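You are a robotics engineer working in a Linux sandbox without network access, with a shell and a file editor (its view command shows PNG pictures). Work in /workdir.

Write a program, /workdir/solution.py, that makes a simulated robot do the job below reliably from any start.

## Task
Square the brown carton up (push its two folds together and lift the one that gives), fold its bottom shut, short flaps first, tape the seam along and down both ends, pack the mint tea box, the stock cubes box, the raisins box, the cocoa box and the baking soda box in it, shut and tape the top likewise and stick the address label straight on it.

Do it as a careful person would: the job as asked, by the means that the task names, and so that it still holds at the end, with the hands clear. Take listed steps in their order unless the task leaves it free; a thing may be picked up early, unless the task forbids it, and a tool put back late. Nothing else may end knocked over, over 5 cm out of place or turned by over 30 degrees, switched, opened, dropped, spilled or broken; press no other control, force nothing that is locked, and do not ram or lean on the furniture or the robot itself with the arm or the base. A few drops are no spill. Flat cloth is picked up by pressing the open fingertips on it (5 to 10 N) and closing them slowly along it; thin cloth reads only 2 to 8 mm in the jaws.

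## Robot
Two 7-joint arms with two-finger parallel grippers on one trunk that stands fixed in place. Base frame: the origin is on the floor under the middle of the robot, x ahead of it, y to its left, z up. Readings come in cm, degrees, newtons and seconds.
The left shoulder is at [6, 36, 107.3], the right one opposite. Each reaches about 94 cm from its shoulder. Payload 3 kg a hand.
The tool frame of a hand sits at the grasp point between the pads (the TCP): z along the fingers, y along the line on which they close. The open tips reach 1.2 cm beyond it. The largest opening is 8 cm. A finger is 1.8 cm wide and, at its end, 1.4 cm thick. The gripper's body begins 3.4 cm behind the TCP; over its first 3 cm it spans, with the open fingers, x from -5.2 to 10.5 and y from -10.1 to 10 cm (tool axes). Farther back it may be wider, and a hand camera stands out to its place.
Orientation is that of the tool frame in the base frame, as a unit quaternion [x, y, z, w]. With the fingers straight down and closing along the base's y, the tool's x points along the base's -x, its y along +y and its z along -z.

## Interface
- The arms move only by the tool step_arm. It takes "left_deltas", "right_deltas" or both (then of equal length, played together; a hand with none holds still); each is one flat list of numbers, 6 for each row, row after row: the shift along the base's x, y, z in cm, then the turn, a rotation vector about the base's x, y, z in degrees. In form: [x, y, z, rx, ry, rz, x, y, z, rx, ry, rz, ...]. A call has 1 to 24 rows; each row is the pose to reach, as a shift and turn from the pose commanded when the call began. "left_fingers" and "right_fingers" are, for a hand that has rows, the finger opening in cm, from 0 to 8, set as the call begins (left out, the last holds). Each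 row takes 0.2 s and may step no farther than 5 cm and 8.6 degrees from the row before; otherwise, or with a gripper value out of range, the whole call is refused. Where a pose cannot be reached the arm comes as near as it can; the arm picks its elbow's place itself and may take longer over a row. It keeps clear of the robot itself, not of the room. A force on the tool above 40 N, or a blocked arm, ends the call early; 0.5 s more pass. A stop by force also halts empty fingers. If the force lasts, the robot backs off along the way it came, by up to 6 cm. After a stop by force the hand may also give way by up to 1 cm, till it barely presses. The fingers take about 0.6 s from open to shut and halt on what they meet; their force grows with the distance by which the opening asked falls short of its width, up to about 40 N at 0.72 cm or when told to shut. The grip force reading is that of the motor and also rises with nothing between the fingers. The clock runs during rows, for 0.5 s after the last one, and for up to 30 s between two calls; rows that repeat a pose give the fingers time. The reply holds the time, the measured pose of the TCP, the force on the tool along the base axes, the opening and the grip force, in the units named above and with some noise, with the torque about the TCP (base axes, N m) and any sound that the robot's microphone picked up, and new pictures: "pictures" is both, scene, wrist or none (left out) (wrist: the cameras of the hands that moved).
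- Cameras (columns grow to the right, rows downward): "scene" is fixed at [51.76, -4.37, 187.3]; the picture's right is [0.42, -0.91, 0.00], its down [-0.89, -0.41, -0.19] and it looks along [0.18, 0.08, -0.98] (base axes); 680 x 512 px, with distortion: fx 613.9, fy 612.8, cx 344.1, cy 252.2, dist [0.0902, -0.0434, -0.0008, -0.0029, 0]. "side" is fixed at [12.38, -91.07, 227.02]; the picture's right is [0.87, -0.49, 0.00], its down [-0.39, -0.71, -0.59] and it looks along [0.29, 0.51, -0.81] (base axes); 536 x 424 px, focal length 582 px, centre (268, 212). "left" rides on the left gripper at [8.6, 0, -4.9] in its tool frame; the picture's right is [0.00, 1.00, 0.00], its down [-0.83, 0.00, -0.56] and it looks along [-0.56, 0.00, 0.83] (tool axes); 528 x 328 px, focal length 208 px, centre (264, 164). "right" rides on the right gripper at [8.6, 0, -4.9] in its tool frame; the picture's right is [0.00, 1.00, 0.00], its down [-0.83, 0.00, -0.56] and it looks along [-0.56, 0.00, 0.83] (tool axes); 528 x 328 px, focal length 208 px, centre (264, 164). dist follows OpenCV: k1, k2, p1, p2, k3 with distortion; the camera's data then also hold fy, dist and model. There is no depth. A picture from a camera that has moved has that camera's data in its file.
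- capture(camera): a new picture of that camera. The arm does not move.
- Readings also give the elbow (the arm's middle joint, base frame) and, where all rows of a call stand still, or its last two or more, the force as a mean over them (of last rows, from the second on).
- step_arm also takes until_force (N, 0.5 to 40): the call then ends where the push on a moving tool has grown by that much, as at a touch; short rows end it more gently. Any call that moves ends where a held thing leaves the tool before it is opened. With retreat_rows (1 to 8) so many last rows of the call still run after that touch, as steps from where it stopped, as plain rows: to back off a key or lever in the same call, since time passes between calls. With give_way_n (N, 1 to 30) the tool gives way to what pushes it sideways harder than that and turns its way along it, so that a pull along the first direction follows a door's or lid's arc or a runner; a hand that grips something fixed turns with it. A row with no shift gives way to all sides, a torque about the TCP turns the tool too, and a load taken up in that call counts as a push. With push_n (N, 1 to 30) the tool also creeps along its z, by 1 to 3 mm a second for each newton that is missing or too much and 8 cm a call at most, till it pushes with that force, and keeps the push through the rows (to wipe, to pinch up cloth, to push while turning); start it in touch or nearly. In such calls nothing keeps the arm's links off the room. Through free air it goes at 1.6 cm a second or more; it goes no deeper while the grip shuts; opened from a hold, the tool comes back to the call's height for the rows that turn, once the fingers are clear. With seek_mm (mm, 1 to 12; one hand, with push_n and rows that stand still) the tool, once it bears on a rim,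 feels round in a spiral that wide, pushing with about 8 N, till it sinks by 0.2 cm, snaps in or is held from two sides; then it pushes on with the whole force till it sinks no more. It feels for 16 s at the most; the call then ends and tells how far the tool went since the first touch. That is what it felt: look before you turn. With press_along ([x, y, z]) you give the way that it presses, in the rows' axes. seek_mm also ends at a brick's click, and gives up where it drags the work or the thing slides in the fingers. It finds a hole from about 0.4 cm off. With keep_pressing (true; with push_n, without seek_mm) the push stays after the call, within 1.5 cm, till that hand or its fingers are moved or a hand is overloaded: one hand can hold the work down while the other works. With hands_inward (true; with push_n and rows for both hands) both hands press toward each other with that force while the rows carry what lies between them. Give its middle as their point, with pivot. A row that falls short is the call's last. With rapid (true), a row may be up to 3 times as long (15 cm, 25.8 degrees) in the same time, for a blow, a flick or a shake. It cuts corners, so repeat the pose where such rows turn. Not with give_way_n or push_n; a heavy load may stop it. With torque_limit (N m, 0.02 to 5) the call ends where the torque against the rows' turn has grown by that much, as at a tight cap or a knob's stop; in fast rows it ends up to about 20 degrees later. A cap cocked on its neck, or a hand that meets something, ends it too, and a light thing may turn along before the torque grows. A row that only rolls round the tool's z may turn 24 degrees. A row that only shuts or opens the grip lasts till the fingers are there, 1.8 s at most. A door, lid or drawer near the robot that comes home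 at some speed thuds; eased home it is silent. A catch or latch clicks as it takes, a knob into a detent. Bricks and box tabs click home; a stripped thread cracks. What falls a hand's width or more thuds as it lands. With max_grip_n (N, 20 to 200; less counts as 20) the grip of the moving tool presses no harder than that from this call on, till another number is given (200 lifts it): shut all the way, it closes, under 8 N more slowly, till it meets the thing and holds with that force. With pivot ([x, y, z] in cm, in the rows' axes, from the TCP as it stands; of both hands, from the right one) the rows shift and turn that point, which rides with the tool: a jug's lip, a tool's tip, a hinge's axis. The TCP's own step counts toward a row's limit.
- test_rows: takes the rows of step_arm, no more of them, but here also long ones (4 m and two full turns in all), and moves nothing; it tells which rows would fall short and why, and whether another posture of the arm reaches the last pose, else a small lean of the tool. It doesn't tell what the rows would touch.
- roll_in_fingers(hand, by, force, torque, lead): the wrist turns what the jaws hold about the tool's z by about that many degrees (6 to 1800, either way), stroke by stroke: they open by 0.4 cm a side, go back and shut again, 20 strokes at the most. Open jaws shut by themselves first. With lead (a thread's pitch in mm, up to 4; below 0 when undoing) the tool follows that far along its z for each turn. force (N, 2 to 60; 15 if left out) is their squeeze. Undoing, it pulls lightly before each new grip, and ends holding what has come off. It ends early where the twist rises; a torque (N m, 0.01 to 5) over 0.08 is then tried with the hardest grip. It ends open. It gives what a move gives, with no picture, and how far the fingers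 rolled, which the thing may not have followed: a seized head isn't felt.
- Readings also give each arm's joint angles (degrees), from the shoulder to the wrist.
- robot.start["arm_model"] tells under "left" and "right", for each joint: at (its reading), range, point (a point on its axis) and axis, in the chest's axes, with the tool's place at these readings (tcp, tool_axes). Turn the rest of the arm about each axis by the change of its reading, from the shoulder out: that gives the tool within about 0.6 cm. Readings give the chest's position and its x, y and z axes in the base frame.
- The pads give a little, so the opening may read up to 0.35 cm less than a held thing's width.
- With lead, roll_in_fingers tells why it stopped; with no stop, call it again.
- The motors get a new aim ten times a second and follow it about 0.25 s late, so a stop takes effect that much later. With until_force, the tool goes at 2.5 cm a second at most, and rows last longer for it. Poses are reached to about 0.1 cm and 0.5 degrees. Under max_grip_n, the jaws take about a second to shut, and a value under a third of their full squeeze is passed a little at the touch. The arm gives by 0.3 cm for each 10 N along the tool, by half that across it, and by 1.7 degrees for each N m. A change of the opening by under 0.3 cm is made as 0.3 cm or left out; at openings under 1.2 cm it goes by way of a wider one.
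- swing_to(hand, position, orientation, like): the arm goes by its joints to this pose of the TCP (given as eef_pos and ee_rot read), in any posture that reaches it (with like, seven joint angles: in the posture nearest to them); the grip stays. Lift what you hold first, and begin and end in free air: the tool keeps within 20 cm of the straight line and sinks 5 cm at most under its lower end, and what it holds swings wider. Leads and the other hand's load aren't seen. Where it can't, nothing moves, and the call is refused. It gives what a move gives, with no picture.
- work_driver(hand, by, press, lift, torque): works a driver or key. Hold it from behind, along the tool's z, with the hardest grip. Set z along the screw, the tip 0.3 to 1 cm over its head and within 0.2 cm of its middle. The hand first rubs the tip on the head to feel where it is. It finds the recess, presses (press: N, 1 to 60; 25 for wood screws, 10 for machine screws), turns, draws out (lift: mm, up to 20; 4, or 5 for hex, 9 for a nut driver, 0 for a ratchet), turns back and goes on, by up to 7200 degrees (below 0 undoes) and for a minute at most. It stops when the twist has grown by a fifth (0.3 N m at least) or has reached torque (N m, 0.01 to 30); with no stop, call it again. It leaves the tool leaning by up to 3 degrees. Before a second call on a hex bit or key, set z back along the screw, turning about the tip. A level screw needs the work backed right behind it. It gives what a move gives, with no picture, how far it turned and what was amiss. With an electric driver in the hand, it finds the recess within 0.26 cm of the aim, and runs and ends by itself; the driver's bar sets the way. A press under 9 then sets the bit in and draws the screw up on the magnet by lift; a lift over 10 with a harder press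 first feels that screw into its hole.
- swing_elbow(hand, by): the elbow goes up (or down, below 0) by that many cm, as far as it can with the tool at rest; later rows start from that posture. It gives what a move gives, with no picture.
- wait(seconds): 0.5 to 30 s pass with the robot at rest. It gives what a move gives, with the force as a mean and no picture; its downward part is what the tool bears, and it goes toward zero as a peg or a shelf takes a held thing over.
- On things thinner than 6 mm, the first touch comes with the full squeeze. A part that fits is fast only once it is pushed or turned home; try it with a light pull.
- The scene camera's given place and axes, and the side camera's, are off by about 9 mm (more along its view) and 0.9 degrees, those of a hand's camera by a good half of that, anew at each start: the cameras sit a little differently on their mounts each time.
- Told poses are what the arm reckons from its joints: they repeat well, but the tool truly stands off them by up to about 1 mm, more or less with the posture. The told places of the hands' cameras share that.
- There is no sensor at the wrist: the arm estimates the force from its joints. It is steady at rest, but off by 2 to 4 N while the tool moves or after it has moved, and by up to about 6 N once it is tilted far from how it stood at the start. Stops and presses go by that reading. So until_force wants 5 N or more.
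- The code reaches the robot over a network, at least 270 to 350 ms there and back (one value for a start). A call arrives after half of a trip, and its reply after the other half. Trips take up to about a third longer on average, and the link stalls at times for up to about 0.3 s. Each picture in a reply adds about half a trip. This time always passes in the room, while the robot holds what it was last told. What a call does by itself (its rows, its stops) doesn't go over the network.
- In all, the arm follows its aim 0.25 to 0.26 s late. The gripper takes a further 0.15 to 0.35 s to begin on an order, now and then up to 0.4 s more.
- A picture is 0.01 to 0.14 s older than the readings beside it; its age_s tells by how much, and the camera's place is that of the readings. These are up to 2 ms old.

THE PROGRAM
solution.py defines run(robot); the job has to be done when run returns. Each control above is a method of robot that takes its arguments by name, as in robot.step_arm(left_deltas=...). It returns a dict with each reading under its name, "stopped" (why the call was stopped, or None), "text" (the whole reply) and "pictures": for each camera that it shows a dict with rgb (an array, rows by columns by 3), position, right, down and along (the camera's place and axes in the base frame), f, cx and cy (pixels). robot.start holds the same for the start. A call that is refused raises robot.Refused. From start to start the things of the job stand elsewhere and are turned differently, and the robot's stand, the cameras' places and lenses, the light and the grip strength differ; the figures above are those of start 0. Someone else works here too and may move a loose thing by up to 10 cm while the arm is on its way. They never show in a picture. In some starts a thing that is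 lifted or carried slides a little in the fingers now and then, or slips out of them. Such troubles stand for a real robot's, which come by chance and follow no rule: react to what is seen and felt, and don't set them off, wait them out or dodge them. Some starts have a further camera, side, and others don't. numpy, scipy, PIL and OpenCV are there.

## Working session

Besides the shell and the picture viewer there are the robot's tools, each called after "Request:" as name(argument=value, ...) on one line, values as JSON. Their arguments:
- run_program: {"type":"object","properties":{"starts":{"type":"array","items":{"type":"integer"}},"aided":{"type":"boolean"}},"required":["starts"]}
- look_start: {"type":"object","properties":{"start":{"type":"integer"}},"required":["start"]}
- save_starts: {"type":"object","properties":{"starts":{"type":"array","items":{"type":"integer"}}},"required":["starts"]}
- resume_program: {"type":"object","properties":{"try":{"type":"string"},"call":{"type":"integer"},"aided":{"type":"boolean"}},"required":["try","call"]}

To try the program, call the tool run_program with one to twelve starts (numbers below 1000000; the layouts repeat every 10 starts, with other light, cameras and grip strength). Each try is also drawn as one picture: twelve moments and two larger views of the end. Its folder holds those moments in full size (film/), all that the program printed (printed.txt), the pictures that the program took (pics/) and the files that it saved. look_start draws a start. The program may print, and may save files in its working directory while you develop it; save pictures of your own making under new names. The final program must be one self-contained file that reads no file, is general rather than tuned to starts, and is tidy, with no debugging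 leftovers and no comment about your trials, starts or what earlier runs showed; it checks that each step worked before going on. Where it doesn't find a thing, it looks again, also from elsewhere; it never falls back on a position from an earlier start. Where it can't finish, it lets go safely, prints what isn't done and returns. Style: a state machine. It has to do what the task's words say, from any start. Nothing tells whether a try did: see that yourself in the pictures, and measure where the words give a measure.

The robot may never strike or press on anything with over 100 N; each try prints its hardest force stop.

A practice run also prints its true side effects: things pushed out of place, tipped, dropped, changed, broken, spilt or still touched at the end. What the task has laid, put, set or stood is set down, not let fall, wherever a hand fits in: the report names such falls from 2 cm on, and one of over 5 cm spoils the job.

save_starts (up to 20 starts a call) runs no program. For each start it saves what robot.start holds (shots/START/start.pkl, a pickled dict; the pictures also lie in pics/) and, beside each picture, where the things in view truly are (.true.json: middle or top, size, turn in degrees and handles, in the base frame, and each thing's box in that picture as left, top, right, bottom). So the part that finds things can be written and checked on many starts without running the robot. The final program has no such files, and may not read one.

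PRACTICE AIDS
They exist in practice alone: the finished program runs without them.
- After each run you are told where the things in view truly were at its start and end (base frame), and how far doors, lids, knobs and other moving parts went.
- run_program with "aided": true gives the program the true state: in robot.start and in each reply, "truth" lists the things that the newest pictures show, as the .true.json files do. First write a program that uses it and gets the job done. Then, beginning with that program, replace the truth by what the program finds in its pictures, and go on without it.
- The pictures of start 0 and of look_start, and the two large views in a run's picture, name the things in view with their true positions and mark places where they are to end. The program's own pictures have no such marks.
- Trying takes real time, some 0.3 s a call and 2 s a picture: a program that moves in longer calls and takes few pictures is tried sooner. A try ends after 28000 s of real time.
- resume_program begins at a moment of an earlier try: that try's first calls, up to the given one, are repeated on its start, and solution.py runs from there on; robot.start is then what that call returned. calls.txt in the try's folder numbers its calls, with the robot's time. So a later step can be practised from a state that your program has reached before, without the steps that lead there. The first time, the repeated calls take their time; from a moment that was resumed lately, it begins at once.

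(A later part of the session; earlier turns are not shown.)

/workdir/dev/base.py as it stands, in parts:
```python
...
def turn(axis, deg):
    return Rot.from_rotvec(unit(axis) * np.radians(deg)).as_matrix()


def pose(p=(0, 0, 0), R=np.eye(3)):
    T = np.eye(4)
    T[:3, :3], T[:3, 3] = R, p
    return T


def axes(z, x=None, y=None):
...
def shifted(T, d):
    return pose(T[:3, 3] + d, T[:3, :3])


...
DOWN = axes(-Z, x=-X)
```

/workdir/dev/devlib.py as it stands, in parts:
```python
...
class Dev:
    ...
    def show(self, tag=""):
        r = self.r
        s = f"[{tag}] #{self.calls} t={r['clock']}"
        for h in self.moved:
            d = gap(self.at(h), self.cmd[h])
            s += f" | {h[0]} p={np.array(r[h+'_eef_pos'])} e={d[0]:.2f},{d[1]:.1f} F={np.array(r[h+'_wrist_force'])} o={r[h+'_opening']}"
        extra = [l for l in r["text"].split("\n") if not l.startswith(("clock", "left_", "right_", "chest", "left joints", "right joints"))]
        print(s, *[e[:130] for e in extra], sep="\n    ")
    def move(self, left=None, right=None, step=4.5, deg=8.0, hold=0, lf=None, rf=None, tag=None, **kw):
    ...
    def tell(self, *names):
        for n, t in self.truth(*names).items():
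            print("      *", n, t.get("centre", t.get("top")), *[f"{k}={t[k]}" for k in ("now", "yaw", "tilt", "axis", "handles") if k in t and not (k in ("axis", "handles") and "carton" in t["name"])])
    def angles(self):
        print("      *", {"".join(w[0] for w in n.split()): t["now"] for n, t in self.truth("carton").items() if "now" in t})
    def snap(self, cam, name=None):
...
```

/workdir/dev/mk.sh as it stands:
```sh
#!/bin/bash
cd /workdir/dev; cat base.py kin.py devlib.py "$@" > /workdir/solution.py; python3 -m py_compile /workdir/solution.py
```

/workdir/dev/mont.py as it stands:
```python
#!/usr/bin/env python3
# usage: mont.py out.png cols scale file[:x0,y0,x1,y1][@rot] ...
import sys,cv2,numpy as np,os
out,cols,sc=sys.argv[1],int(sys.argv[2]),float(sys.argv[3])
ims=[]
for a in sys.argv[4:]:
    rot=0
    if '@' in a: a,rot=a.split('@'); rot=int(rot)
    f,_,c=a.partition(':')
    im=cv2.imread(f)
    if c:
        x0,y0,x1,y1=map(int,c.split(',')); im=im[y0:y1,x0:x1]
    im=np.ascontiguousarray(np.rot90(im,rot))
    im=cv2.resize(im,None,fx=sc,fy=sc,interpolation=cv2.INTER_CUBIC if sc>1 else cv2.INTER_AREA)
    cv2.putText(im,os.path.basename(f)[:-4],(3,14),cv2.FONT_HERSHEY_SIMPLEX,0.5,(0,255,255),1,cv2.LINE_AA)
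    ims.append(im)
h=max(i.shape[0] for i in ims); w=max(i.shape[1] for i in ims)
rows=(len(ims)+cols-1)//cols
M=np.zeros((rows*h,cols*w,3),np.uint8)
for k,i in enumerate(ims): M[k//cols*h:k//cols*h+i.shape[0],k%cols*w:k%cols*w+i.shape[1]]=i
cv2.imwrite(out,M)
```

Request:
resume_program(try="runs/017_start1", call=21, aided=true)

```text
start 1: the program ran to its end; ended at 94 s after 14 calls; force stops 0; side effects: none; picture: runs/018_start1/film.png
truly, at the start (base frame, cm): brown carton middle [71.0, 15.5, 74.2], turned -90.0 degrees; mint tea box middle [83.2, 30.3, 76.0], turned 168.0 degrees; brown carton inside top [66.5, 15.5, 81.8], turned -90.0 degrees; stock cubes box middle [59.7, 45.1, 75.3], turned 111.0 degrees; raisins box middle [69.4, 36.4, 75.6], turned 167.0 degrees; cocoa box middle [82.6, 39.1, 76.0], turned 175.0 degrees; baking soda box middle [89.3, 21.3, 75.5], turned -49.0 degrees; address label middle [74.1, -33.5, 81.5], turned -95.0 degrees; brown carton back bottom flap middle [62.1, 0.5, 75.1], turned to 0.0 degrees (shut 90.0, open 0.0); green tape gun middle [70.5, -17.2, 76.9], turned -7.0 degrees; brown carton left bottom flap middle [62.5, 19.0, 74.8], turned to 0.0 degrees (shut 90.0, open 0.0); brown carton back wall middle [71.0, 0.5, 75.1], turned to 178.0 degrees (shut 90.0, open 0.0); brown carton front bottom flap middle [62.1, 15.5, 74.2], turned to 0.0 degrees (shut 90.0, open 0.0); brown carton left wall middle [71.0, 19.0, 74.8], turned to 2.0 degrees (shut 90.0, open 0.0); label feeder middle [76.7, -33.7, 77.7], turned -95.0 degrees; brown carton back top flap middle [79.9, 0.5, 75.1], turned to 0.0 degrees (shut 90.0, open 0.0)
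truly, at the end (base frame, cm): brown carton middle [67.2, 12.4, 86.6], turned -180.0 degrees; mint tea box middle [83.2, 30.3, 76.0], turned 168.0 degrees; brown carton inside top [67.2, 4.7, 91.1], turned -180.0 degrees; stock cubes box middle [59.7, 45.1, 75.3], turned 111.0 degrees; raisins box middle [69.4, 36.4, 75.6], turned 167.0 degrees; cocoa box middle [82.6, 39.1, 76.0], turned 175.0 degrees; baking soda box middle [89.3, 21.3, 75.5], turned -49.0 degrees; address label middle [74.1, -33.5, 81.5], turned -95.0 degrees; brown carton back bottom flap middle [66.2, -3.0, 95.5], turned to -0.3 degrees (shut 90.0, open 0.0); brown carton right bottom flap middle [55.5, 4.7, 95.1], turned to -0.0 degrees (shut 90.0, open 0.0); brown carton left bottom flap middle [77.9, 4.7, 95.1], turned to 0.0 degrees (shut 90.0, open 0.0); brown carton front bottom flap middle [67.2, 12.4, 95.5], turned to 0.2 degrees (shut 90.0, open 0.0); brown carton back wall middle [66.2, -3.0, 86.6], turned to 93.9 degrees (shut 90.0, open 0.0); brown carton right wall middle [55.5, 4.7, 86.6], turned to 86.1 degrees (shut 90.0, open 0.0); brown carton left wall middle [77.9, 4.7, 86.6], turned to 86.1 degrees (shut 90.0, open 0.0); brown carton right top flap middle [55.5, 4.7, 78.2], turned to -0.0 degrees (shut 90.0, open 0.0)
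truly, parts that move: brown carton back bottom flap turns from 90 (shut) to 0 (open) degrees: 0 at the start, -2.8 to 1.1 on the way, -0.3 at the end; brown carton left bottom flap turns from 90 (shut) to 0 (open) degrees: 0 at the start, 0 to 0 on the way, 0 at the end; brown carton back wall turns from 90 (shut) to 0 (open) degrees: 178 at the start, 45 to 178 on the way, 93.9 at the end; brown carton front bottom flap turns from 90 (shut) to 0 (open) degrees: 0 at the start, 0 to 0.3 on the way, 0.2 at the end; brown carton left wall turns from 90 (shut) to 0 (open) degrees: 2 at the start, 2 to 135 on the way, 86.1 at the end; brown carton back top flap turns from 90 (shut) to 0 (open) degrees: 0 at the start, 0 to 0 on the way, 0 at the end; brown carton right wall turns from 90 (shut) to 0 (open) degrees: 99.1 at the start, 86.1 to 135 on the way, 86.1 at the end; brown carton left top flap turns from 90 (shut) to 0 (open) degrees: 0 at the start, 0 to 0 on the way, 0 at the end
[at] #1 t=65.8 | r p=[52.81  4.88 89.42] e=0.08,0.3 F=[-3.7 -0.2  0. ] o=3.0
[grip] #2 t=68.0 | r p=[52.8   4.85 89.47] e=0.06,0.4 F=[-3.4  0.3  0.5] o=0.34
23.9
[lift] #3 t=70.5 | r p=[52.76  4.88 94.61] e=0.06,0.3 F=[-1.9  1.1 -2.8] o=0.34
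      * back bottom flap [54.2, 4.9, 94.6] now=1.1
      * back top flap [72.0, 5.1, 94.2] now=0.0
[turned] #5 t=75.6 | r p=[ 72.75   4.78 102.52] e=4.83,42.1 F=[-0.8 -0.2 -0.7] o=0.34
    right hand out of reach, approached as far as the arm can: row 17 (row 17: the arm is stretched; short by 1.4 cm and 6.0 degrees)
      * back bottom flap [72.7, 4.8, 101.1] now=-2.7
      * back top flap [72.9, 4.9, 83.3] now=0.0
[down] #9 t=89.0 | r p=[66.12 -3.02 97.02] e=0.16,0.4 F=[-0.5 -1.3  0.2] o=0.34
      * back bottom flap [66.1, -3.0, 95.6] now=-0.4
      * right bottom flap [55.4, 4.7, 95.1] now=-0.0
      * left bottom flap [77.8, 4.7, 95.2] now=0.0
      * front bottom flap [67.1, 12.3, 95.6] now=0.2
      * back top flap [66.2, -3.0, 77.8] now=0.0
[open] #11 t=91.7 | r p=[66.17 -3.   96.93] e=0.07,0.4 F=[-0.7 -0.3 -0.2] o=3.02
      * back bottom flap [66.2, -3.0, 95.5] now=-0.3
      * right bottom flap [55.5, 4.7, 95.1] now=-0.0
      * left bottom flap [77.9, 4.7, 95.1] now=0.0
      * front bottom flap [67.2, 12.4, 95.5] now=0.2
      * back wall [66.2, -3.0, 86.6] now=93.9
      * right wall [55.5, 4.7, 86.6] now=86.1
      * left wall [77.9, 4.7, 86.6] now=86.1
      * back top flap [66.2, -3.0, 77.8] now=0.0
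```

```bash
cd /workdir && python3 dev/mont.py v/a.png 3 1.1 runs/018_start1/pics/*.png
```

```text
(no output)
```

View /workdir/v/a.png

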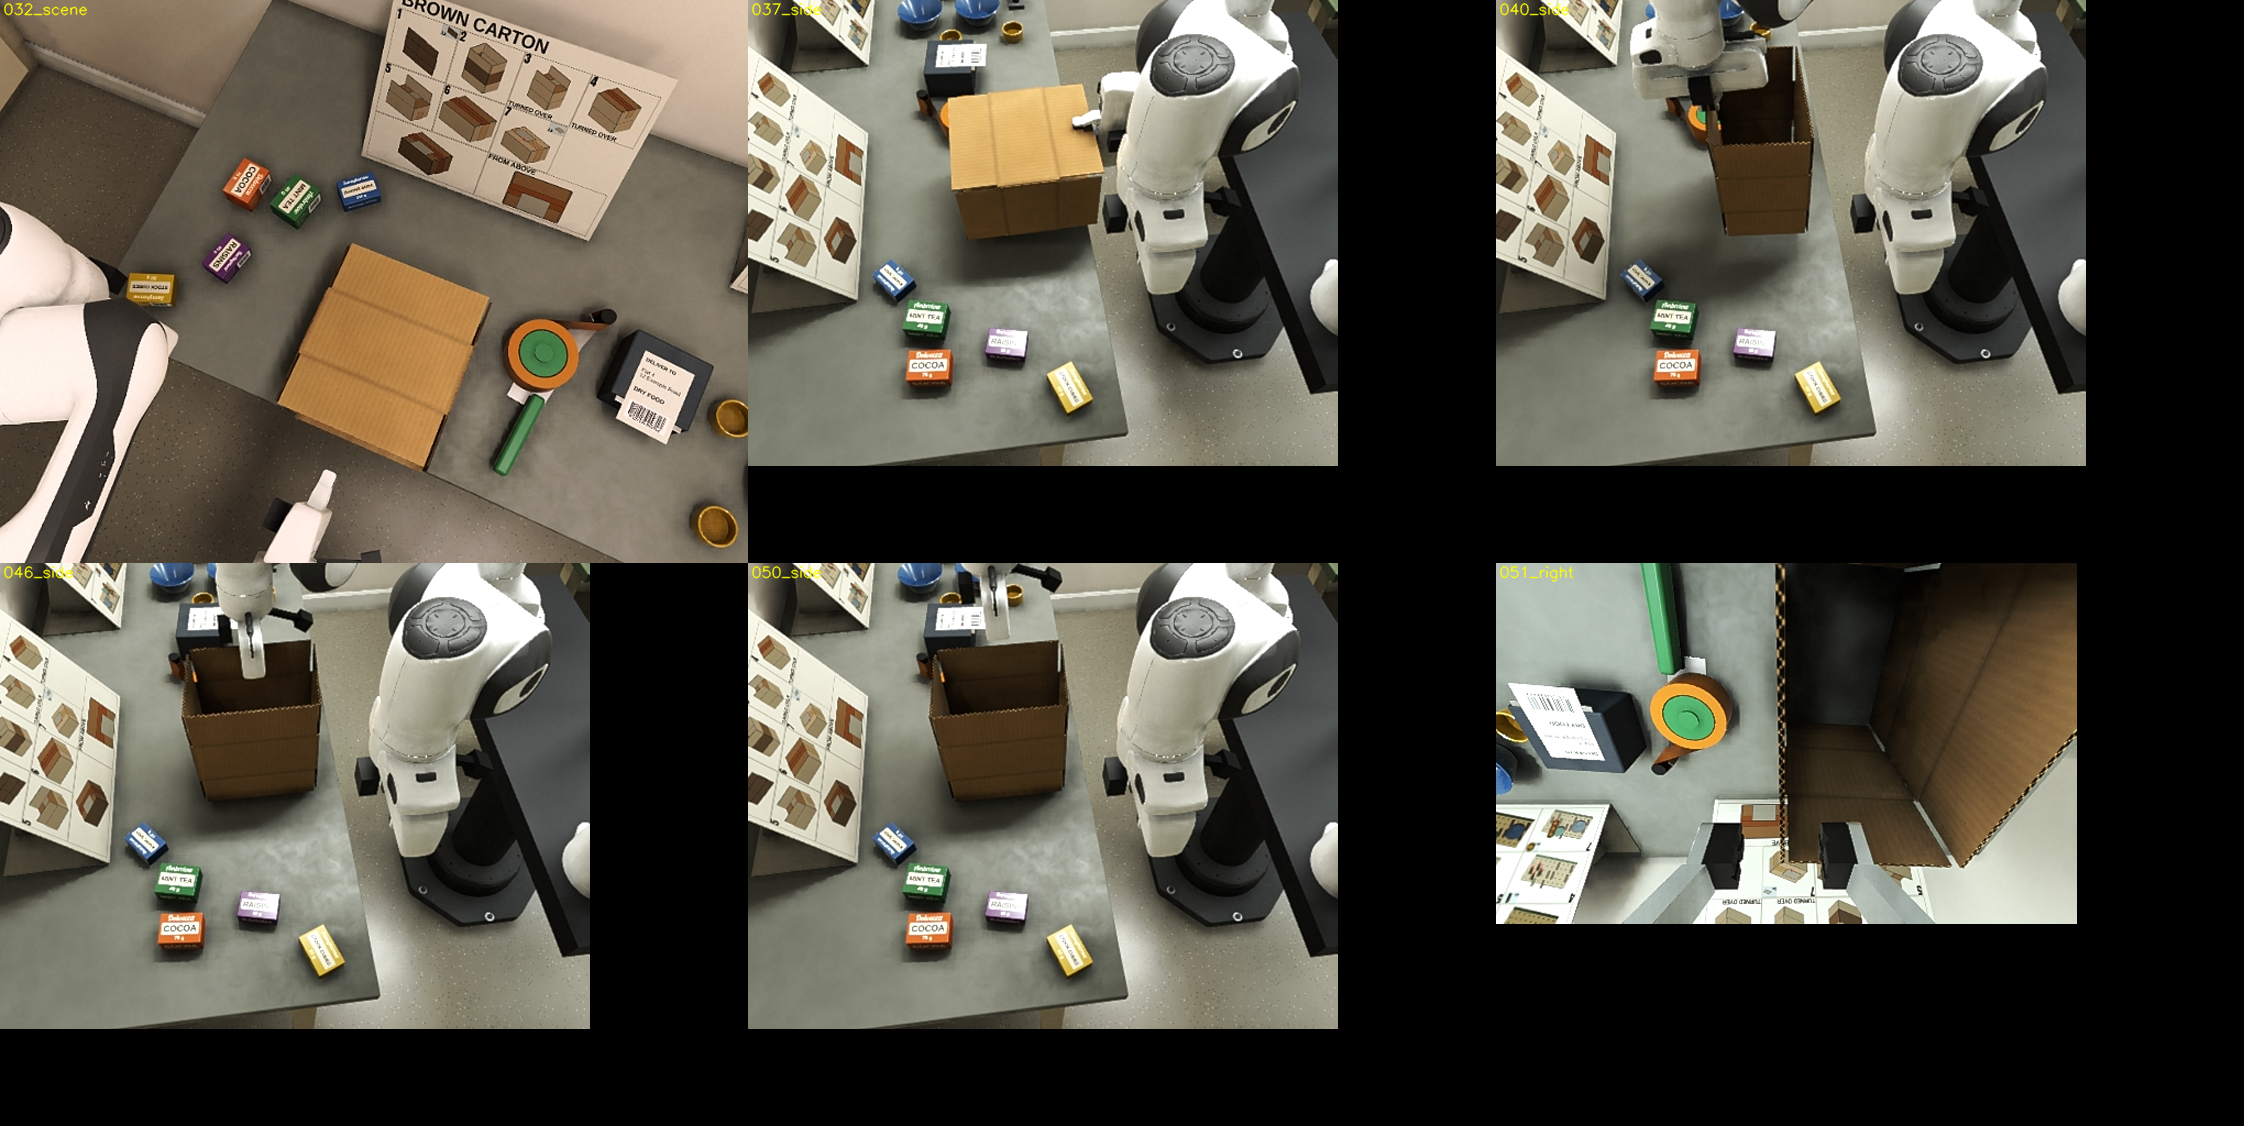

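```bash
cd /workdir/dev && cat > g2.py <<'E'
TAB = 74.0
def tip_on(R, point, normal, opening=0.0):
    """Tool pose whose fingertip touches the plane at point; normal looks toward the hand."""
    n = R.T @ normal
    corner = np.array([-0.95*np.clip(n[0]*5, -1, 1), -(opening/2 + 1.45)*np.clip(n[1]*5, -1, 1), 1.25])
    return pose(np.asarray(point) - R @ corner, R)
def flap_point(hinge, inward, psi, r):
    s, c = np.sin(np.radians(psi)), np.cos(np.radians(psi))
    n = -inward*c + Z*s
    return hinge + r*(inward*s + Z*c) + 0.35*n, n
E
cat > e10.py <<'E'
def run(robot):
    d = Dev(robot)
    RH = axes(X, x=-Y)
    G = pose([52.8, 4.9, 89.5], RH)
    d.move(right=[shifted(G, -X*6), G], rf=3, step=2)
    d.move(rf=0, hold=4)
    C0 = pose([63.1, 4.7, 81.85], turn(Z, 1) @ axes(-X, x=Y))
    GinC = np.linalg.inv(C0) @ G
    def at(p, pitch, yaw):
        return pose(p, turn(Z, yaw) @ turn(Y, pitch) @ axes(-X, x=Y)) @ GinC
    d.move(right=at([63.1, 4.7, 86], 0, 0), step=1.5)
    d.move(right=[at([63.1, 4.7, 90], 30, 0), at([63, 4.7, 90.5], 60, 0), at([62, 4.7, 89], 90, 0)], deg=6)
    d.move(right=at([62, 4.7, 86.6], 90, 0), step=0.7, hold=2, tag="down")
    d.move(rf=3, hold=3)
    d.move(right=shifted(d.cmd["right"], Z*8))
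    C = np.array([62, 4.7, 86.6]); lam = 50
    def both(psi, r=3.8, back=0):
        out = []
        for s in (1, -1):
            p, n = flap_point(C + s*Y*11 + Z*4.7 + X*1.5, -s*Y, psi, r)
            out.append(tip_on(turn(X, -s*lam) @ DOWN, p + back*n, n))
        return out
    L, R = both(0, back=5)
    d.move(left=[shifted(L, Z*8), L], right=[shifted(R, Z*12), R], lf=0, rf=0, tag="beside"); d.snap("scene"); d.tell("flap", "left wall")
    def go(psis, tag, **kw):
        S = [both(p, **kw) for p in psis]
        d.move(left=[s[0] for s in S], right=[s[1] for s in S], step=1.5, hold=2, tag=tag); d.angles()
    go([0, 10, 20, 30], "30"); go([40, 50, 60], "60"); go([70, 80, 90], "90"); go([100, 110], "110")
    d.snap("side")
    d.r = robot.wait(seconds=8); d.show("held")
    go([100, 90, 80, 70, 60], "60")
    L, R = both(60, back=6)
    d.move(left=shifted(L, Y*8), right=shifted(R, -Y*8)); d.snap("side"); d.angles(); d.tell("wall")
E
./mk.sh g2.py e10.py
```

```text
(no output)
```

Request:
resume_program(try="runs/017_start1", call=21, aided=true)

```text
start 1: the program ran to its end; ended at 106 s after 18 calls; force stops 0; side effects: none; picture: runs/019_start1/film.png
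truly, at the start (base frame, cm): brown carton middle [71.0, 15.5, 74.2], turned -90.0 degrees; mint tea box middle [83.2, 30.3, 76.0], turned 168.0 degrees; brown carton inside top [66.5, 15.5, 81.8], turned -90.0 degrees; stock cubes box middle [59.7, 45.1, 75.3], turned 111.0 degrees; raisins box middle [69.4, 36.4, 75.6], turned 167.0 degrees; cocoa box middle [82.6, 39.1, 76.0], turned 175.0 degrees; baking soda box middle [89.3, 21.3, 75.5], turned -49.0 degrees; address label middle [74.1, -33.5, 81.5], turned -95.0 degrees; brown carton back bottom flap middle [62.1, 0.5, 75.1], turned to 0.0 degrees (shut 90.0, open 0.0); green tape gun middle [70.5, -17.2, 76.9], turned -7.0 degrees; brown carton left bottom flap middle [62.5, 19.0, 74.8], turned to 0.0 degrees (shut 90.0, open 0.0); brown carton back wall middle [71.0, 0.5, 75.1], turned to 178.0 degrees (shut 90.0, open 0.0); brown carton front bottom flap middle [62.1, 15.5, 74.2], turned to 0.0 degrees (shut 90.0, open 0.0); brown carton left wall middle [71.0, 19.0, 74.8], turned to 2.0 degrees (shut 90.0, open 0.0); label feeder middle [76.7, -33.7, 77.7], turned -95.0 degrees; brown carton back top flap middle [79.9, 0.5, 75.1], turned to 0.0 degrees (shut 90.0, open 0.0)
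truly, at the end (base frame, cm): brown carton middle [54.7, 4.7, 86.6], turned -89.0 degrees; mint tea box middle [83.2, 30.3, 76.0], turned 168.0 degrees; brown carton inside top [62.3, 4.7, 91.1], turned -89.0 degrees; stock cubes box middle [59.7, 45.1, 75.3], turned 111.0 degrees; raisins box middle [69.4, 36.4, 75.6], turned 167.0 degrees; cocoa box middle [82.6, 39.1, 76.0], turned 175.0 degrees; baking soda box middle [89.3, 21.3, 75.5], turned -49.0 degrees; address label middle [74.1, -33.5, 81.5], turned -95.0 degrees; brown carton left bottom flap middle [62.4, 12.9, 93.3], turned to 59.2 degrees (shut 90.0, open 0.0); brown carton right bottom flap middle [62.3, -2.8, 93.1], turned to 62.4 degrees (shut 90.0, open 0.0); brown carton left wall middle [62.2, 16.2, 86.6], turned to 92.1 degrees (shut 90.0, open 0.0); brown carton right wall middle [62.5, -6.2, 86.6], turned to 92.1 degrees (shut 90.0, open 0.0); brown carton back bottom flap middle [70.0, 5.4, 95.5], turned to 0.3 degrees (shut 90.0, open 0.0); brown carton front bottom flap middle [54.8, 4.7, 95.5], turned to 1.3 degrees (shut 90.0, open 0.0); brown carton left top flap middle [62.2, 16.2, 78.2], turned to 0.0 degrees (shut 90.0, open 0.0); brown carton right top flap middle [62.5, -6.2, 78.2], turned to -0.0 degrees (shut 90.0, open 0.0)
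truly, parts that move: brown carton back bottom flap turns from 90 (shut) to 0 (open) degrees: 0 at the start, -2.3 to 1.2 on the way, 0.3 at the end; brown carton left bottom flap turns from 90 (shut) to 0 (open) degrees: 0 at the start, 0 to 100.2 on the way, 59.2 at the end; brown carton back wall turns from 90 (shut) to 0 (open) degrees: 178 at the start, 87.6 to 178 on the way, 87.9 at the end; brown carton front bottom flap turns from 90 (shut) to 0 (open) degrees: 0 at the start, 0 to 6 on the way, 1.3 at the end; brown carton left wall turns from 90 (shut) to 0 (open) degrees: 2 at the start, 2 to 92.4 on the way, 92.1 at the end; brown carton back top flap turns from 90 (shut) to 0 (open) degrees: 0 at the start, 0 to 0.2 on the way, 0.2 at the end; brown carton right bottom flap turns from 90 (shut) to 0 (open) degrees: -0 at the start, -0 to 105.3 on the way, 62.4 at the end; brown carton right wall turns from 90 (shut) to 0 (open) degrees: 92.4 at the start, 86.8 to 92.4 on the way, 92.1 at the end
[down] #5 t=75.5 | r p=[69.71  5.06 97.01] e=0.13,0.3 F=[-2.  -0.5  3.8] o=0.34
[beside] #8 t=83.0 | l p=[63.44 22.9  94.83] e=0.08,0.4 F=[0.2 0.7 0.2] o=0.0 | r p=[ 63.47 -13.53  94.8 ] e=0.03,0.5 F=[-1.1  2.8  2.8] o=0.0
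      * left bottom flap [62.1, 16.5, 95.1] now=0.0
      * right bottom flap [62.0, -5.9, 95.1] now=-0.0
      * left wall [62.1, 16.5, 86.6] now=87.1
      * left top flap [62.1, 16.5, 78.2] now=0.0
      * right top flap [62.0, -5.9, 78.2] now=-0.0
      * back bottom flap [69.7, 4.9, 95.5] now=0.3
      * front bottom flap [54.4, 5.7, 95.5] now=0.2
[30] #10 t=86.1 | l p=[63.55 16.25 94.55] e=0.39,0.4 F=[ 2.   9.1 -0.2] o=0.0 | r p=[63.55 -6.89 94.53] e=0.43,0.6 F=[-2.5 -6.7  2.1] o=0.0
      * {'lbf': 26.0, 'rbf': 22.7, 'lw': 88.8, 'rw': 88.8, 'bbf': 0.3, 'fbf': 0.2, 'bw': 91.2, 'ltf': 0.0}
[60] #11 t=88.2 | l p=[63.58 12.85 95.5 ] e=0.27,0.3 F=[1.3 5.9 1.9] o=0.0 | r p=[63.57 -3.56 95.45] e=0.36,0.9 F=[ 0.1 -7.9  5.3] o=0.0
      * {'rbf': 45.7, 'lbf': 60.3, 'rw': 90.2, 'lw': 90.2, 'bbf': 0.3, 'fbf': 0.2, 'bw': 89.8, 'rtf': -0.0}
[90] #12 t=90.0 | l p=[63.52 12.12 93.82] e=0.32,0.5 F=[2.1 6.3 6.2] o=0.0 | r p=[63.53 -2.7  93.71] e=0.23,0.6 F=[-2.7 -2.3  8.5] o=0.0
      * {'rbf': 81.8, 'lbf': 83.0, 'rw': 91.2, 'lw': 91.2, 'bbf': 0.3, 'fbf': 6.0, 'bw': 88.8, 'rtf': -0.0}
[110] #13 t=91.7 | l p=[63.53 12.12 92.48] e=0.25,0.4 F=[1.7 4.7 5.7] o=0.0 | r p=[63.55 -2.74 92.4 ] e=0.20,0.6 F=[-3.7 -1.9  8.4] o=0.0
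      * {'lbf': 99.9, 'rbf': 104.5, 'rw': 91.4, 'lw': 91.4, 'bbf': 0.3, 'bw': 88.6, 'fbf': 6.0, 'rtf': -0.0}
[held] #14 t=101.0 | l p=[63.51 12.12 92.46] e=0.23,0.4 F=[1.4 4.8 5.5] o=0.0 | r p=[63.56 -2.73 92.36] e=0.16,0.6 F=[-3.  -1.9  7.8] o=0.0
[60] #15 t=103.3 | l p=[63.52 12.63 95.41] e=0.03,0.3 F=[ 1.4  0.8 -0.6] o=0.0 | r p=[63.5  -3.2  95.35] e=0.07,0.6 F=[-1.3  2.5  2.9] o=0.0
      * {'lbf': 61.2, 'rbf': 62.4, 'rw': 92.1, 'lw': 92.1, 'bbf': 0.3, 'fbf': 1.3, 'bw': 87.9, 'rtf': -0.0}
      * {'lbf': 59.2, 'rbf': 62.4, 'lw': 92.1, 'rw': 92.1, 'bbf': 0.3, 'fbf': 1.3, 'ltf': 0.0, 'rtf': -0.0}
      * left wall [62.2, 16.2, 86.6] now=92.1
      * right wall [62.5, -6.2, 86.6] now=92.1
```

```bash
cd /workdir && python3 dev/mont.py v/a.png 2 1.3 runs/019_start1/pics/*side.png; head -12 runs/019_start1/printed.txt | cut -c1-200
```

```text
[down] #5 t=75.5 | r p=[69.71  5.06 97.01] e=0.13,0.3 F=[-2.  -0.5  3.8] o=0.34
[beside] #8 t=83.0 | l p=[63.44 22.9  94.83] e=0.08,0.4 F=[0.2 0.7 0.2] o=0.0 | r p=[ 63.47 -13.53  94.8 ] e=0.03,0.5 F=[-1.1  2.8  2.8] o=0.0
      * left bottom flap [62.1, 16.5, 95.1] now=0.0
      * right bottom flap [62.0, -5.9, 95.1] now=-0.0
      * left wall [62.1, 16.5, 86.6] now=87.1
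      * left top flap [62.1, 16.5, 78.2] now=0.0
      * right top flap [62.0, -5.9, 78.2] now=-0.0
      * back bottom flap [69.7, 4.9, 95.5] now=0.3
      * front bottom flap [54.4, 5.7, 95.5] now=0.2
[30] #10 t=86.1 | l p=[63.55 16.25 94.55] e=0.39,0.4 F=[ 2.   9.1 -0.2] o=0.0 | r p=[63.55 -6.89 94.53] e=0.43,0.6 F=[-2.5 -6.7  2.1] o=0.0
      * {'lbf': 26.0, 'rbf': 22.7, 'lw': 88.8, 'rw': 88.8, 'bbf': 0.3, 'fbf': 0.2, 'bw': 91.2, 'ltf': 0.0}
[60] #11 t=88.2 | l p=[63.58 12.85 95.5 ] e=0.27,0.3 F=[1.3 5.9 1.9] o=0.0 | r p=[63.57 -3.56 95.45] e=0.36,0.9 F=[ 0.1 -7.9  5.3] o=0.0
```

View /workdir/v/a.png

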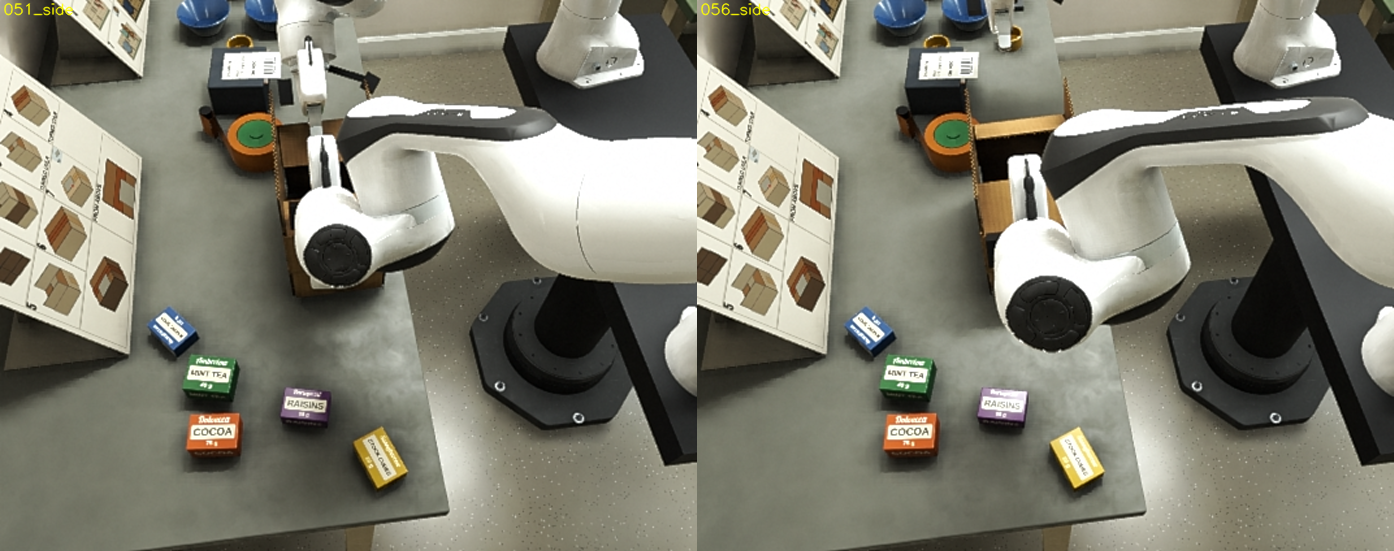

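```bash
cd /workdir/dev && cat > e11.py <<'E'
def run(robot):
    d = Dev(robot)
    RG = axes(-Z, x=-Y)
    C0 = pose([62.35, 5.0, 86.6], turn(Z, 1))
    G = C0 @ pose([7.67, 0.3, 10.5], RG)
    d.move(left=[shifted(d.cmd["left"], Z*8), pose([55, 35, 108], axes(-Z, x=Y))], right=[shifted(d.cmd["right"], Z*8), shifted(G, Z*7)], rf=3)
    d.move(right=G, step=2); d.move(rf=0, hold=4)
    GinC = np.linalg.inv(C0) @ G
    C = np.array([64.5, 4.7, 86.6])
    d.move(right=[shifted(G, Z), pose(C + Z, turn(Z, -45)) @ GinC, pose(C + Z, turn(Z, -90)) @ GinC], deg=6)
    d.move(right=pose(C, turn(Z, -90)) @ GinC, step=0.5); d.move(rf=3, hold=3)
    d.move(right=shifted(d.cmd["right"], Z*7))
    lam = 35
    def both(psi, r=4.5, back=0):
        out = []
        for s in (1, -1):
            p, n = flap_point(C + s*Y*7.5 + Z*5.05, -s*Y, psi, r)
            out.append(tip_on(turn(X, -s*lam) @ axes(-Z, x=s*Y), p + back*n, n, 6))
        return out
    L, R = both(0, back=4)
    d.move(left=[shifted(L, Z*8), L], right=[shifted(R, Z*8), R], lf=6, rf=6, tag="beside"); d.snap("scene"); d.tell("wall")
    def go(psis, tag, **kw):
        S = [both(p, **kw) for p in psis]
        d.move(left=[s[0] for s in S], right=[s[1] for s in S], step=1.5, hold=2, tag=tag); d.angles()
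    go([0, 5, 10, 15], "15"); go([20, 25, 30], "30"); go([40, 50, 60], "60"); go([70, 80, 90], "90")
    d.snap("left"); d.snap("right")
E
./mk.sh g2.py e11.py
```

```text
(no output)
```

Request:
resume_program(try="runs/019_start1", call=39, aided=true)

```text
start 1: the program ran to its end; ended at 136 s after 15 calls; force stops 2, the hardest at 56 N; side effects: lp carton back bottom is still touched; lp carton front bottom is still touched; picture: runs/020_start1/film.png
truly, at the start (base frame, cm): brown carton middle [71.0, 15.5, 74.2], turned -90.0 degrees; mint tea box middle [83.2, 30.3, 76.0], turned 168.0 degrees; brown carton inside top [66.5, 15.5, 81.8], turned -90.0 degrees; stock cubes box middle [59.7, 45.1, 75.3], turned 111.0 degrees; raisins box middle [69.4, 36.4, 75.6], turned 167.0 degrees; cocoa box middle [82.6, 39.1, 76.0], turned 175.0 degrees; baking soda box middle [89.3, 21.3, 75.5], turned -49.0 degrees; address label middle [74.1, -33.5, 81.5], turned -95.0 degrees; brown carton back bottom flap middle [62.1, 0.5, 75.1], turned to 0.0 degrees (shut 90.0, open 0.0); green tape gun middle [70.5, -17.2, 76.9], turned -7.0 degrees; brown carton left bottom flap middle [62.5, 19.0, 74.8], turned to 0.0 degrees (shut 90.0, open 0.0); brown carton back wall middle [71.0, 0.5, 75.1], turned to 178.0 degrees (shut 90.0, open 0.0); brown carton front bottom flap middle [62.1, 15.5, 74.2], turned to 0.0 degrees (shut 90.0, open 0.0); brown carton left wall middle [71.0, 19.0, 74.8], turned to 2.0 degrees (shut 90.0, open 0.0); label feeder middle [76.7, -33.7, 77.7], turned -95.0 degrees; brown carton back top flap middle [79.9, 0.5, 75.1], turned to 0.0 degrees (shut 90.0, open 0.0)
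truly, at the end (base frame, cm): brown carton middle [66.1, 12.4, 86.6], turned 180.0 degrees; mint tea box middle [83.2, 30.3, 76.0], turned 168.0 degrees; brown carton inside top [66.0, 4.7, 91.1], turned 180.0 degrees; stock cubes box middle [59.7, 45.1, 75.3], turned 111.0 degrees; raisins box middle [69.4, 36.4, 75.6], turned 167.0 degrees; cocoa box middle [82.6, 39.1, 76.0], turned 175.0 degrees; baking soda box middle [89.3, 21.3, 75.5], turned -49.0 degrees; address label middle [74.1, -33.5, 81.5], turned -95.0 degrees; brown carton back bottom flap middle [66.0, -2.7, 95.5], turned to 5.3 degrees (shut 90.0, open 0.0); brown carton front bottom flap middle [66.1, 12.0, 95.5], turned to 4.9 degrees (shut 90.0, open 0.0); brown carton back wall middle [66.0, -3.0, 86.6], turned to 90.2 degrees (shut 90.0, open 0.0); brown carton right bottom flap middle [58.2, 4.7, 93.1], turned to 62.3 degrees (shut 90.0, open 0.0); brown carton left bottom flap middle [73.9, 4.7, 93.3], turned to 59.2 degrees (shut 90.0, open 0.0); brown carton right wall middle [54.8, 4.7, 86.6], turned to 89.8 degrees (shut 90.0, open 0.0); brown carton left wall middle [77.2, 4.6, 86.6], turned to 89.8 degrees (shut 90.0, open 0.0); brown carton front top flap middle [66.1, 12.3, 77.8], turned to 0.4 degrees (shut 90.0, open 0.0)
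truly, parts that move: brown carton back bottom flap turns from 90 (shut) to 0 (open) degrees: 0 at the start, -2.3 to 5.5 on the way, 5.3 at the end; brown carton left bottom flap turns from 90 (shut) to 0 (open) degrees: 0 at the start, 0 to 100.2 on the way, 59.2 at the end; brown carton back wall turns from 90 (shut) to 0 (open) degrees: 178 at the start, 87.6 to 178 on the way, 90.2 at the end; brown carton front bottom flap turns from 90 (shut) to 0 (open) degrees: 0 at the start, 0 to 6 on the way, 4.9 at the end; brown carton left wall turns from 90 (shut) to 0 (open) degrees: 2 at the start, 2 to 92.4 on the way, 89.8 at the end; brown carton back top flap turns from 90 (shut) to 0 (open) degrees: 0 at the start, 0 to 0.7 on the way, 0.7 at the end; brown carton right bottom flap turns from 90 (shut) to 0 (open) degrees: -0 at the start, -0 to 105.3 on the way, 62.3 at the end; brown carton right wall turns from 90 (shut) to 0 (open) degrees: 92.4 at the start, 86.8 to 92.4 on the way, 89.8 at the end
[beside] #8 t=127.6 | l p=[64.46 18.18 96.62] e=0.14,0.1 F=[ 1.1 -0.6  0.4] o=6.01 | r p=[64.53 -8.7  96.65] e=0.07,0.2 F=[-1.8  0.8  0.1] o=6.03
      * back wall [64.8, -3.1, 86.6] now=92.3
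      * right wall [53.9, 4.6, 86.6] now=87.7
[15] #10 t=130.6 | l p=[64.57 13.56 96.63] e=0.70,0.3 F=[ 1.2 13.8  0.2] o=6.03 | r p=[64.82 -4.2  96.66] e=0.80,0.4 F=[ -1.6 -11.3   3.6] o=6.03
      * {'bbf': 5.4, 'fbf': 5.0, 'bw': 90.2, 'rbf': 62.4, 'lbf': 59.2, 'rw': 89.8, 'lw': 89.8, 'ftf': 0.7}
[30] #11 t=132.5 | l p=[64.82 13.47 96.61] e=1.80,0.4 F=[-1.8 36.1  9.1] o=6.03 | r p=[65.09 -4.2  96.67] e=2.00,0.5 F=[ -3.7 -33.6  11.7] o=6.03
      * {'bbf': 5.5, 'fbf': 5.3, 'bw': 90.2, 'rbf': 62.4, 'lbf': 59.4, 'rw': 89.8, 'lw': 89.8, 'ftf': 0.4}
[60] #12 t=133.7 | l p=[65.06 13.64 96.52] e=4.93,0.6 F=[2.2 3.6 1. ] o=6.01 | r p=[65.32 -4.2  96.62] e=4.95,0.4 F=[-1.  -1.9  3.4] o=6.03
    stops so far: 1, the hardest at 56 N
    stopped in row 2 (left hand): the force on the tool passed its limit at 56 N (the readings are from after the stop); the commanded
      * {'bbf': 5.1, 'fbf': 4.9, 'bw': 90.2, 'rbf': 62.3, 'lbf': 59.2, 'rw': 89.8, 'lw': 89.8, 'ftf': 0.4}
[90] #13 t=135.0 | l p=[65.3  13.64 96.44] e=6.70,0.9 F=[1.3 5.9 2.7] o=6.01 | r p=[65.62 -4.19 96.53] e=6.74,0.7 F=[-4.5 -3.   3.6] o=6.03
    stops so far: 2, the hardest at 56 N
    stopped in row 3 (left hand): the force on the tool passed its limit at 45 N (the readings are from after the stop); the commanded
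      * {'bbf': 5.3, 'fbf': 4.9, 'bw': 90.2, 'rbf': 62.3, 'lbf': 59.2, 'rw': 89.8, 'lw': 89.8, 'ftf': 0.4}
```

```bash
cd /workdir/dev && cat >> g2.py <<'E'
def finger_on(R, point, normal, side, opening):
    """Tool pose whose one fingertip (side = sign along the tool's y) touches the plane at point."""
    n = R.T @ normal
    corner = np.array([0, side*(opening/2 + 0.72) - 0.72*np.clip(n[1]*4, -1, 1), 1.25])
    return pose(np.asarray(point) - R @ corner, R)
E
cat > e12.py <<'E'
def run(robot):
    d = Dev(robot)
    C = np.array([62.05, 5.3, 86.6]); lam = 20
    def both(psi, back=0):
        out = []
        r = np.interp(psi, [0, 45, 90, 135], [5.5, 5.0, 4.0, 4.5])
        for s in (1, -1):
            p, n = flap_point(C + s*Y*11 + Z*4.7, -s*Y, psi, r)
            out.append(finger_on(turn(X, -s*lam) @ DOWN, p + back*n, n, -s, 8))
        return out
    L, R = both(0, back=3)
    d.move(left=[shifted(L, Z*8), L], right=[shifted(R, Z*12), R], lf=8, rf=8, tag="beside"); d.snap("scene")
    def go(psis, tag, **kw):
        S = [both(p, **kw) for p in psis]
        d.move(left=[s[0] for s in S], right=[s[1] for s in S], step=1.5, hold=2, tag=tag); d.angles()
    go([0, 10, 20, 30], "30"); go([40, 50, 60], "60"); go([70, 80, 90], "90"); go([100, 110, 120], "120"); go([130, 135], "135"); go([143], "143")
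    d.snap("left")
    d.r = robot.wait(seconds=8); d.show("held")
    go([130, 120, 110, 100, 90, 80], "80")
    L, R = both(80, back=10)
    d.move(left=shifted(L, Y*8), right=shifted(R, -Y*8)); d.snap("scene"); d.angles(); d.tell("wall")
E
./mk.sh g2.py e12.py; sed -n 22,30p ../runs/019_start1/calls.txt
```

```text
22 65.8 s step_arm
23 68.0 s step_arm
24 69.5 s step_arm
25 73.5 s step_arm
26 75.5 s step_arm
27 77.8 s step_arm
28 79.0 s step_arm
29 83.0 s step_arm
30 83.3 s capture
```

Request:
resume_program(try="runs/019_start1", call=28, aided=true)

```text
start 1: the program ran to its end; ended at 109 s after 13 calls; force stops 0; side effects: none; picture: runs/021_start1/film.png
truly, at the start (base frame, cm): brown carton middle [71.0, 15.5, 74.2], turned -90.0 degrees; mint tea box middle [83.2, 30.3, 76.0], turned 168.0 degrees; brown carton inside top [66.5, 15.5, 81.8], turned -90.0 degrees; stock cubes box middle [59.7, 45.1, 75.3], turned 111.0 degrees; raisins box middle [69.4, 36.4, 75.6], turned 167.0 degrees; cocoa box middle [82.6, 39.1, 76.0], turned 175.0 degrees; baking soda box middle [89.3, 21.3, 75.5], turned -49.0 degrees; address label middle [74.1, -33.5, 81.5], turned -95.0 degrees; brown carton back bottom flap middle [62.1, 0.5, 75.1], turned to 0.0 degrees (shut 90.0, open 0.0); green tape gun middle [70.5, -17.2, 76.9], turned -7.0 degrees; brown carton left bottom flap middle [62.5, 19.0, 74.8], turned to 0.0 degrees (shut 90.0, open 0.0); brown carton back wall middle [71.0, 0.5, 75.1], turned to 178.0 degrees (shut 90.0, open 0.0); brown carton front bottom flap middle [62.1, 15.5, 74.2], turned to 0.0 degrees (shut 90.0, open 0.0); brown carton left wall middle [71.0, 19.0, 74.8], turned to 2.0 degrees (shut 90.0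, open 0.0); label feeder middle [76.7, -33.7, 77.7], turned -95.0 degrees; brown carton back top flap middle [79.9, 0.5, 75.1], turned to 0.0 degrees (shut 90.0, open 0.0)
truly, at the end (base frame, cm): brown carton middle [54.3, 5.6, 86.6], turned -90.0 degrees; mint tea box middle [83.2, 30.3, 76.0], turned 168.0 degrees; brown carton inside top [62.0, 5.6, 91.1], turned -90.0 degrees; stock cubes box middle [59.7, 45.1, 75.3], turned 111.0 degrees; raisins box middle [69.4, 36.4, 75.6], turned 167.0 degrees; cocoa box middle [82.6, 39.1, 76.0], turned 175.0 degrees; baking soda box middle [89.3, 21.3, 75.5], turned -49.0 degrees; address label middle [74.1, -33.5, 81.5], turned -95.0 degrees; brown carton left bottom flap middle [61.9, 12.7, 91.9], turned to 81.3 degrees (shut 90.0, open 0.0); brown carton right bottom flap middle [62.0, -2.1, 91.8], turned to 82.2 degrees (shut 90.0, open 0.0); brown carton right wall middle [61.9, -5.9, 86.6], turned to 88.0 degrees (shut 90.0, open 0.0); brown carton left wall middle [62.1, 16.5, 86.6], turned to 88.0 degrees (shut 90.0, open 0.0); brown carton back bottom flap middle [69.6, 5.0, 95.5], turned to 0.3 degrees (shut 90.0, open 0.0); brown carton front bottom flap middle [54.3, 5.6, 95.5], turned to 0.2 degrees (shut 90.0, open 0.0); brown carton right top flap middle [61.9, -5.9, 78.2], turned to -0.0 degrees (shut 90.0, open 0.0); brown carton left top flap middle [62.1, 16.5, 78.2], turned to 0.0 degrees (shut 90.0, open 0.0)
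truly, parts that move: brown carton back bottom flap turns from 90 (shut) to 0 (open) degrees: 0 at the start, -2.3 to 1.2 on the way, 0.3 at the end; brown carton left bottom flap turns from 90 (shut) to 0 (open) degrees: 0 at the start, 0 to 135 on the way, 81.3 at the end; brown carton back wall turns from 90 (shut) to 0 (open) degrees: 178 at the start, 87.6 to 178 on the way, 92 at the end; brown carton front bottom flap turns from 90 (shut) to 0 (open) degrees: 0 at the start, 0 to 0.3 on the way, 0.2 at the end; brown carton left wall turns from 90 (shut) to 0 (open) degrees: 2 at the start, 2 to 92.4 on the way, 88 at the end; brown carton back top flap turns from 90 (shut) to 0 (open) degrees: 0 at the start, 0 to 0.2 on the way, 0.2 at the end; brown carton right bottom flap turns from 90 (shut) to 0 (open) degrees: -0 at the start, -0 to 136.5 on the way, 82.2 at the end; brown carton right wall turns from 90 (shut) to 0 (open) degrees: 92.4 at the start, 86.8 to 92.4 on the way, 88 at the end
[beside] #1 t=82.8 | l p=[62.04 25.23 96.14] e=0.05,0.4 F=[0.3 0.2 1.2] o=8.0 | r p=[ 61.98 -14.47  96.11] e=0.14,0.4 F=[-1.4  1.4  1.2] o=8.0
[30] #3 t=85.6 | l p=[61.95 19.64 95.48] e=0.25,0.9 F=[1.4 3.  4.8] o=7.98 | r p=[62.16 -9.07 95.5 ] e=0.28,0.8 F=[ 0.4 -3.3  6.9] o=7.98
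      * {'lbf': 27.2, 'rbf': 26.4, 'lw': 87.3, 'rw': 87.3, 'fbf': 0.2, 'bbf': 0.3, 'ltf': 0.0, 'rtf': -0.0}
[60] #4 t=87.6 | l p=[61.99 17.67 93.56] e=0.26,0.9 F=[-1.   0.3  5.9] o=8.0 | r p=[62.11 -7.14 93.61] e=0.29,0.8 F=[ 1.4 -0.5  6.9] o=8.0
      * {'lbf': 56.5, 'rbf': 55.5, 'lw': 87.5, 'rw': 87.5, 'fbf': 0.2, 'bbf': 0.3, 'ltf': 0.0, 'rtf': -0.0}
[90] #5 t=89.4 | l p=[62.03 16.56 91.62] e=0.18,0.5 F=[2.2 4.5 4.1] o=7.98 | r p=[62.12 -6.   91.56] e=0.17,0.5 F=[ 0.4 -1.   5.6] o=7.98
      * {'lbf': 84.3, 'rbf': 85.1, 'rw': 88.0, 'lw': 88.0, 'rtf': -0.0, 'ltf': 0.0, 'fbf': 0.2, 'bbf': 0.3}
[120] #6 t=91.2 | l p=[62.03 16.53 89.4 ] e=0.16,0.6 F=[1.8 0.  3.7] o=8.0 | r p=[62.06 -5.87 89.38] e=0.16,0.5 F=[-1.  -0.9  4.7] o=8.0
      * {'rw': 87.9, 'lw': 87.9, 'rbf': 113.7, 'lbf': 113.2, 'rtf': -0.0, 'ltf': 0.0, 'bw': 92.1, 'bbf': 0.3}
[135] #7 t=92.9 | l p=[62.06 17.   88.36] e=0.20,0.6 F=[ 2.2 -0.7  4.4] o=8.0 | r p=[62.04 -6.32 88.33] e=0.21,0.5 F=[-1.3  0.8  4.2] o=8.0
      * {'rw': 87.9, 'lw': 87.9, 'rbf': 128.1, 'lbf': 127.7, 'rtf': -0.0, 'ltf': 0.0, 'bw': 92.1, 'bbf': 0.3}
[143] #8 t=94.4 | l p=[62.01 17.31 87.92] e=0.28,0.6 F=[ 2.3 -1.   3. ] o=8.0 | r p=[62.02 -6.73 87.83] e=0.20,0.5 F=[-2.5  0.6  4. ] o=8.0
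      * {'rw': 87.8, 'lw': 87.8, 'lbf': 134.9, 'rbf': 136.2, 'rtf': -0.0, 'ltf': 0.0, 'bw': 92.2, 'fbf': 0.2}
[held] #9 t=103.7 | l p=[62.   17.32 87.91] e=0.26,0.6 F=[ 2.1 -0.9  2.9] o=8.0 | r p=[62.03 -6.73 87.8 ] e=0.19,0.5 F=[-2.6  0.4  3.4] o=8.0
[80] #10 t=106.3 | l p=[61.97 16.63 92.07] e=0.10,0.3 F=[-0.3  0.9 -0.2] o=8.0 | r p=[62.03 -5.93 92.1 ] e=0.07,0.4 F=[-0.9 -0.9  1.2] o=8.0
      * {'rbf': 82.2, 'lbf': 81.3, 'lw': 88.0, 'rw': 88.0, 'bbf': 0.3, 'fbf': 0.2, 'ltf': 0.0, 'rtf': -0.0}
      * {'lbf': 81.3, 'rbf': 82.2, 'rw': 88.0, 'lw': 88.0, 'bbf': 0.3, 'fbf': 0.2, 'ltf': 0.0, 'bw': 92.0}
      * right wall [61.9, -5.9, 86.6] now=88.0
      * left wall [62.1, 16.5, 86.6] now=88.0
      * back wall [69.6, 5.0, 86.6] now=92.0
```

```bash
cd /workdir/dev && sed -i 's/C0 = pose(\[62.35, 5.0, 86.6\], turn(Z, 1))/C0 = pose([61.95, 5.3, 86.6])/; s/go(\[0, 5, 10, 15\], "15"); go(\[20, 25, 30\], "30")/go([0, 5, 10, 15], "15"); go([20, 25], "25"); go([30, 35], "35")/' e11.py && ./mk.sh g2.py e11.py
```

```text
(no output)
```

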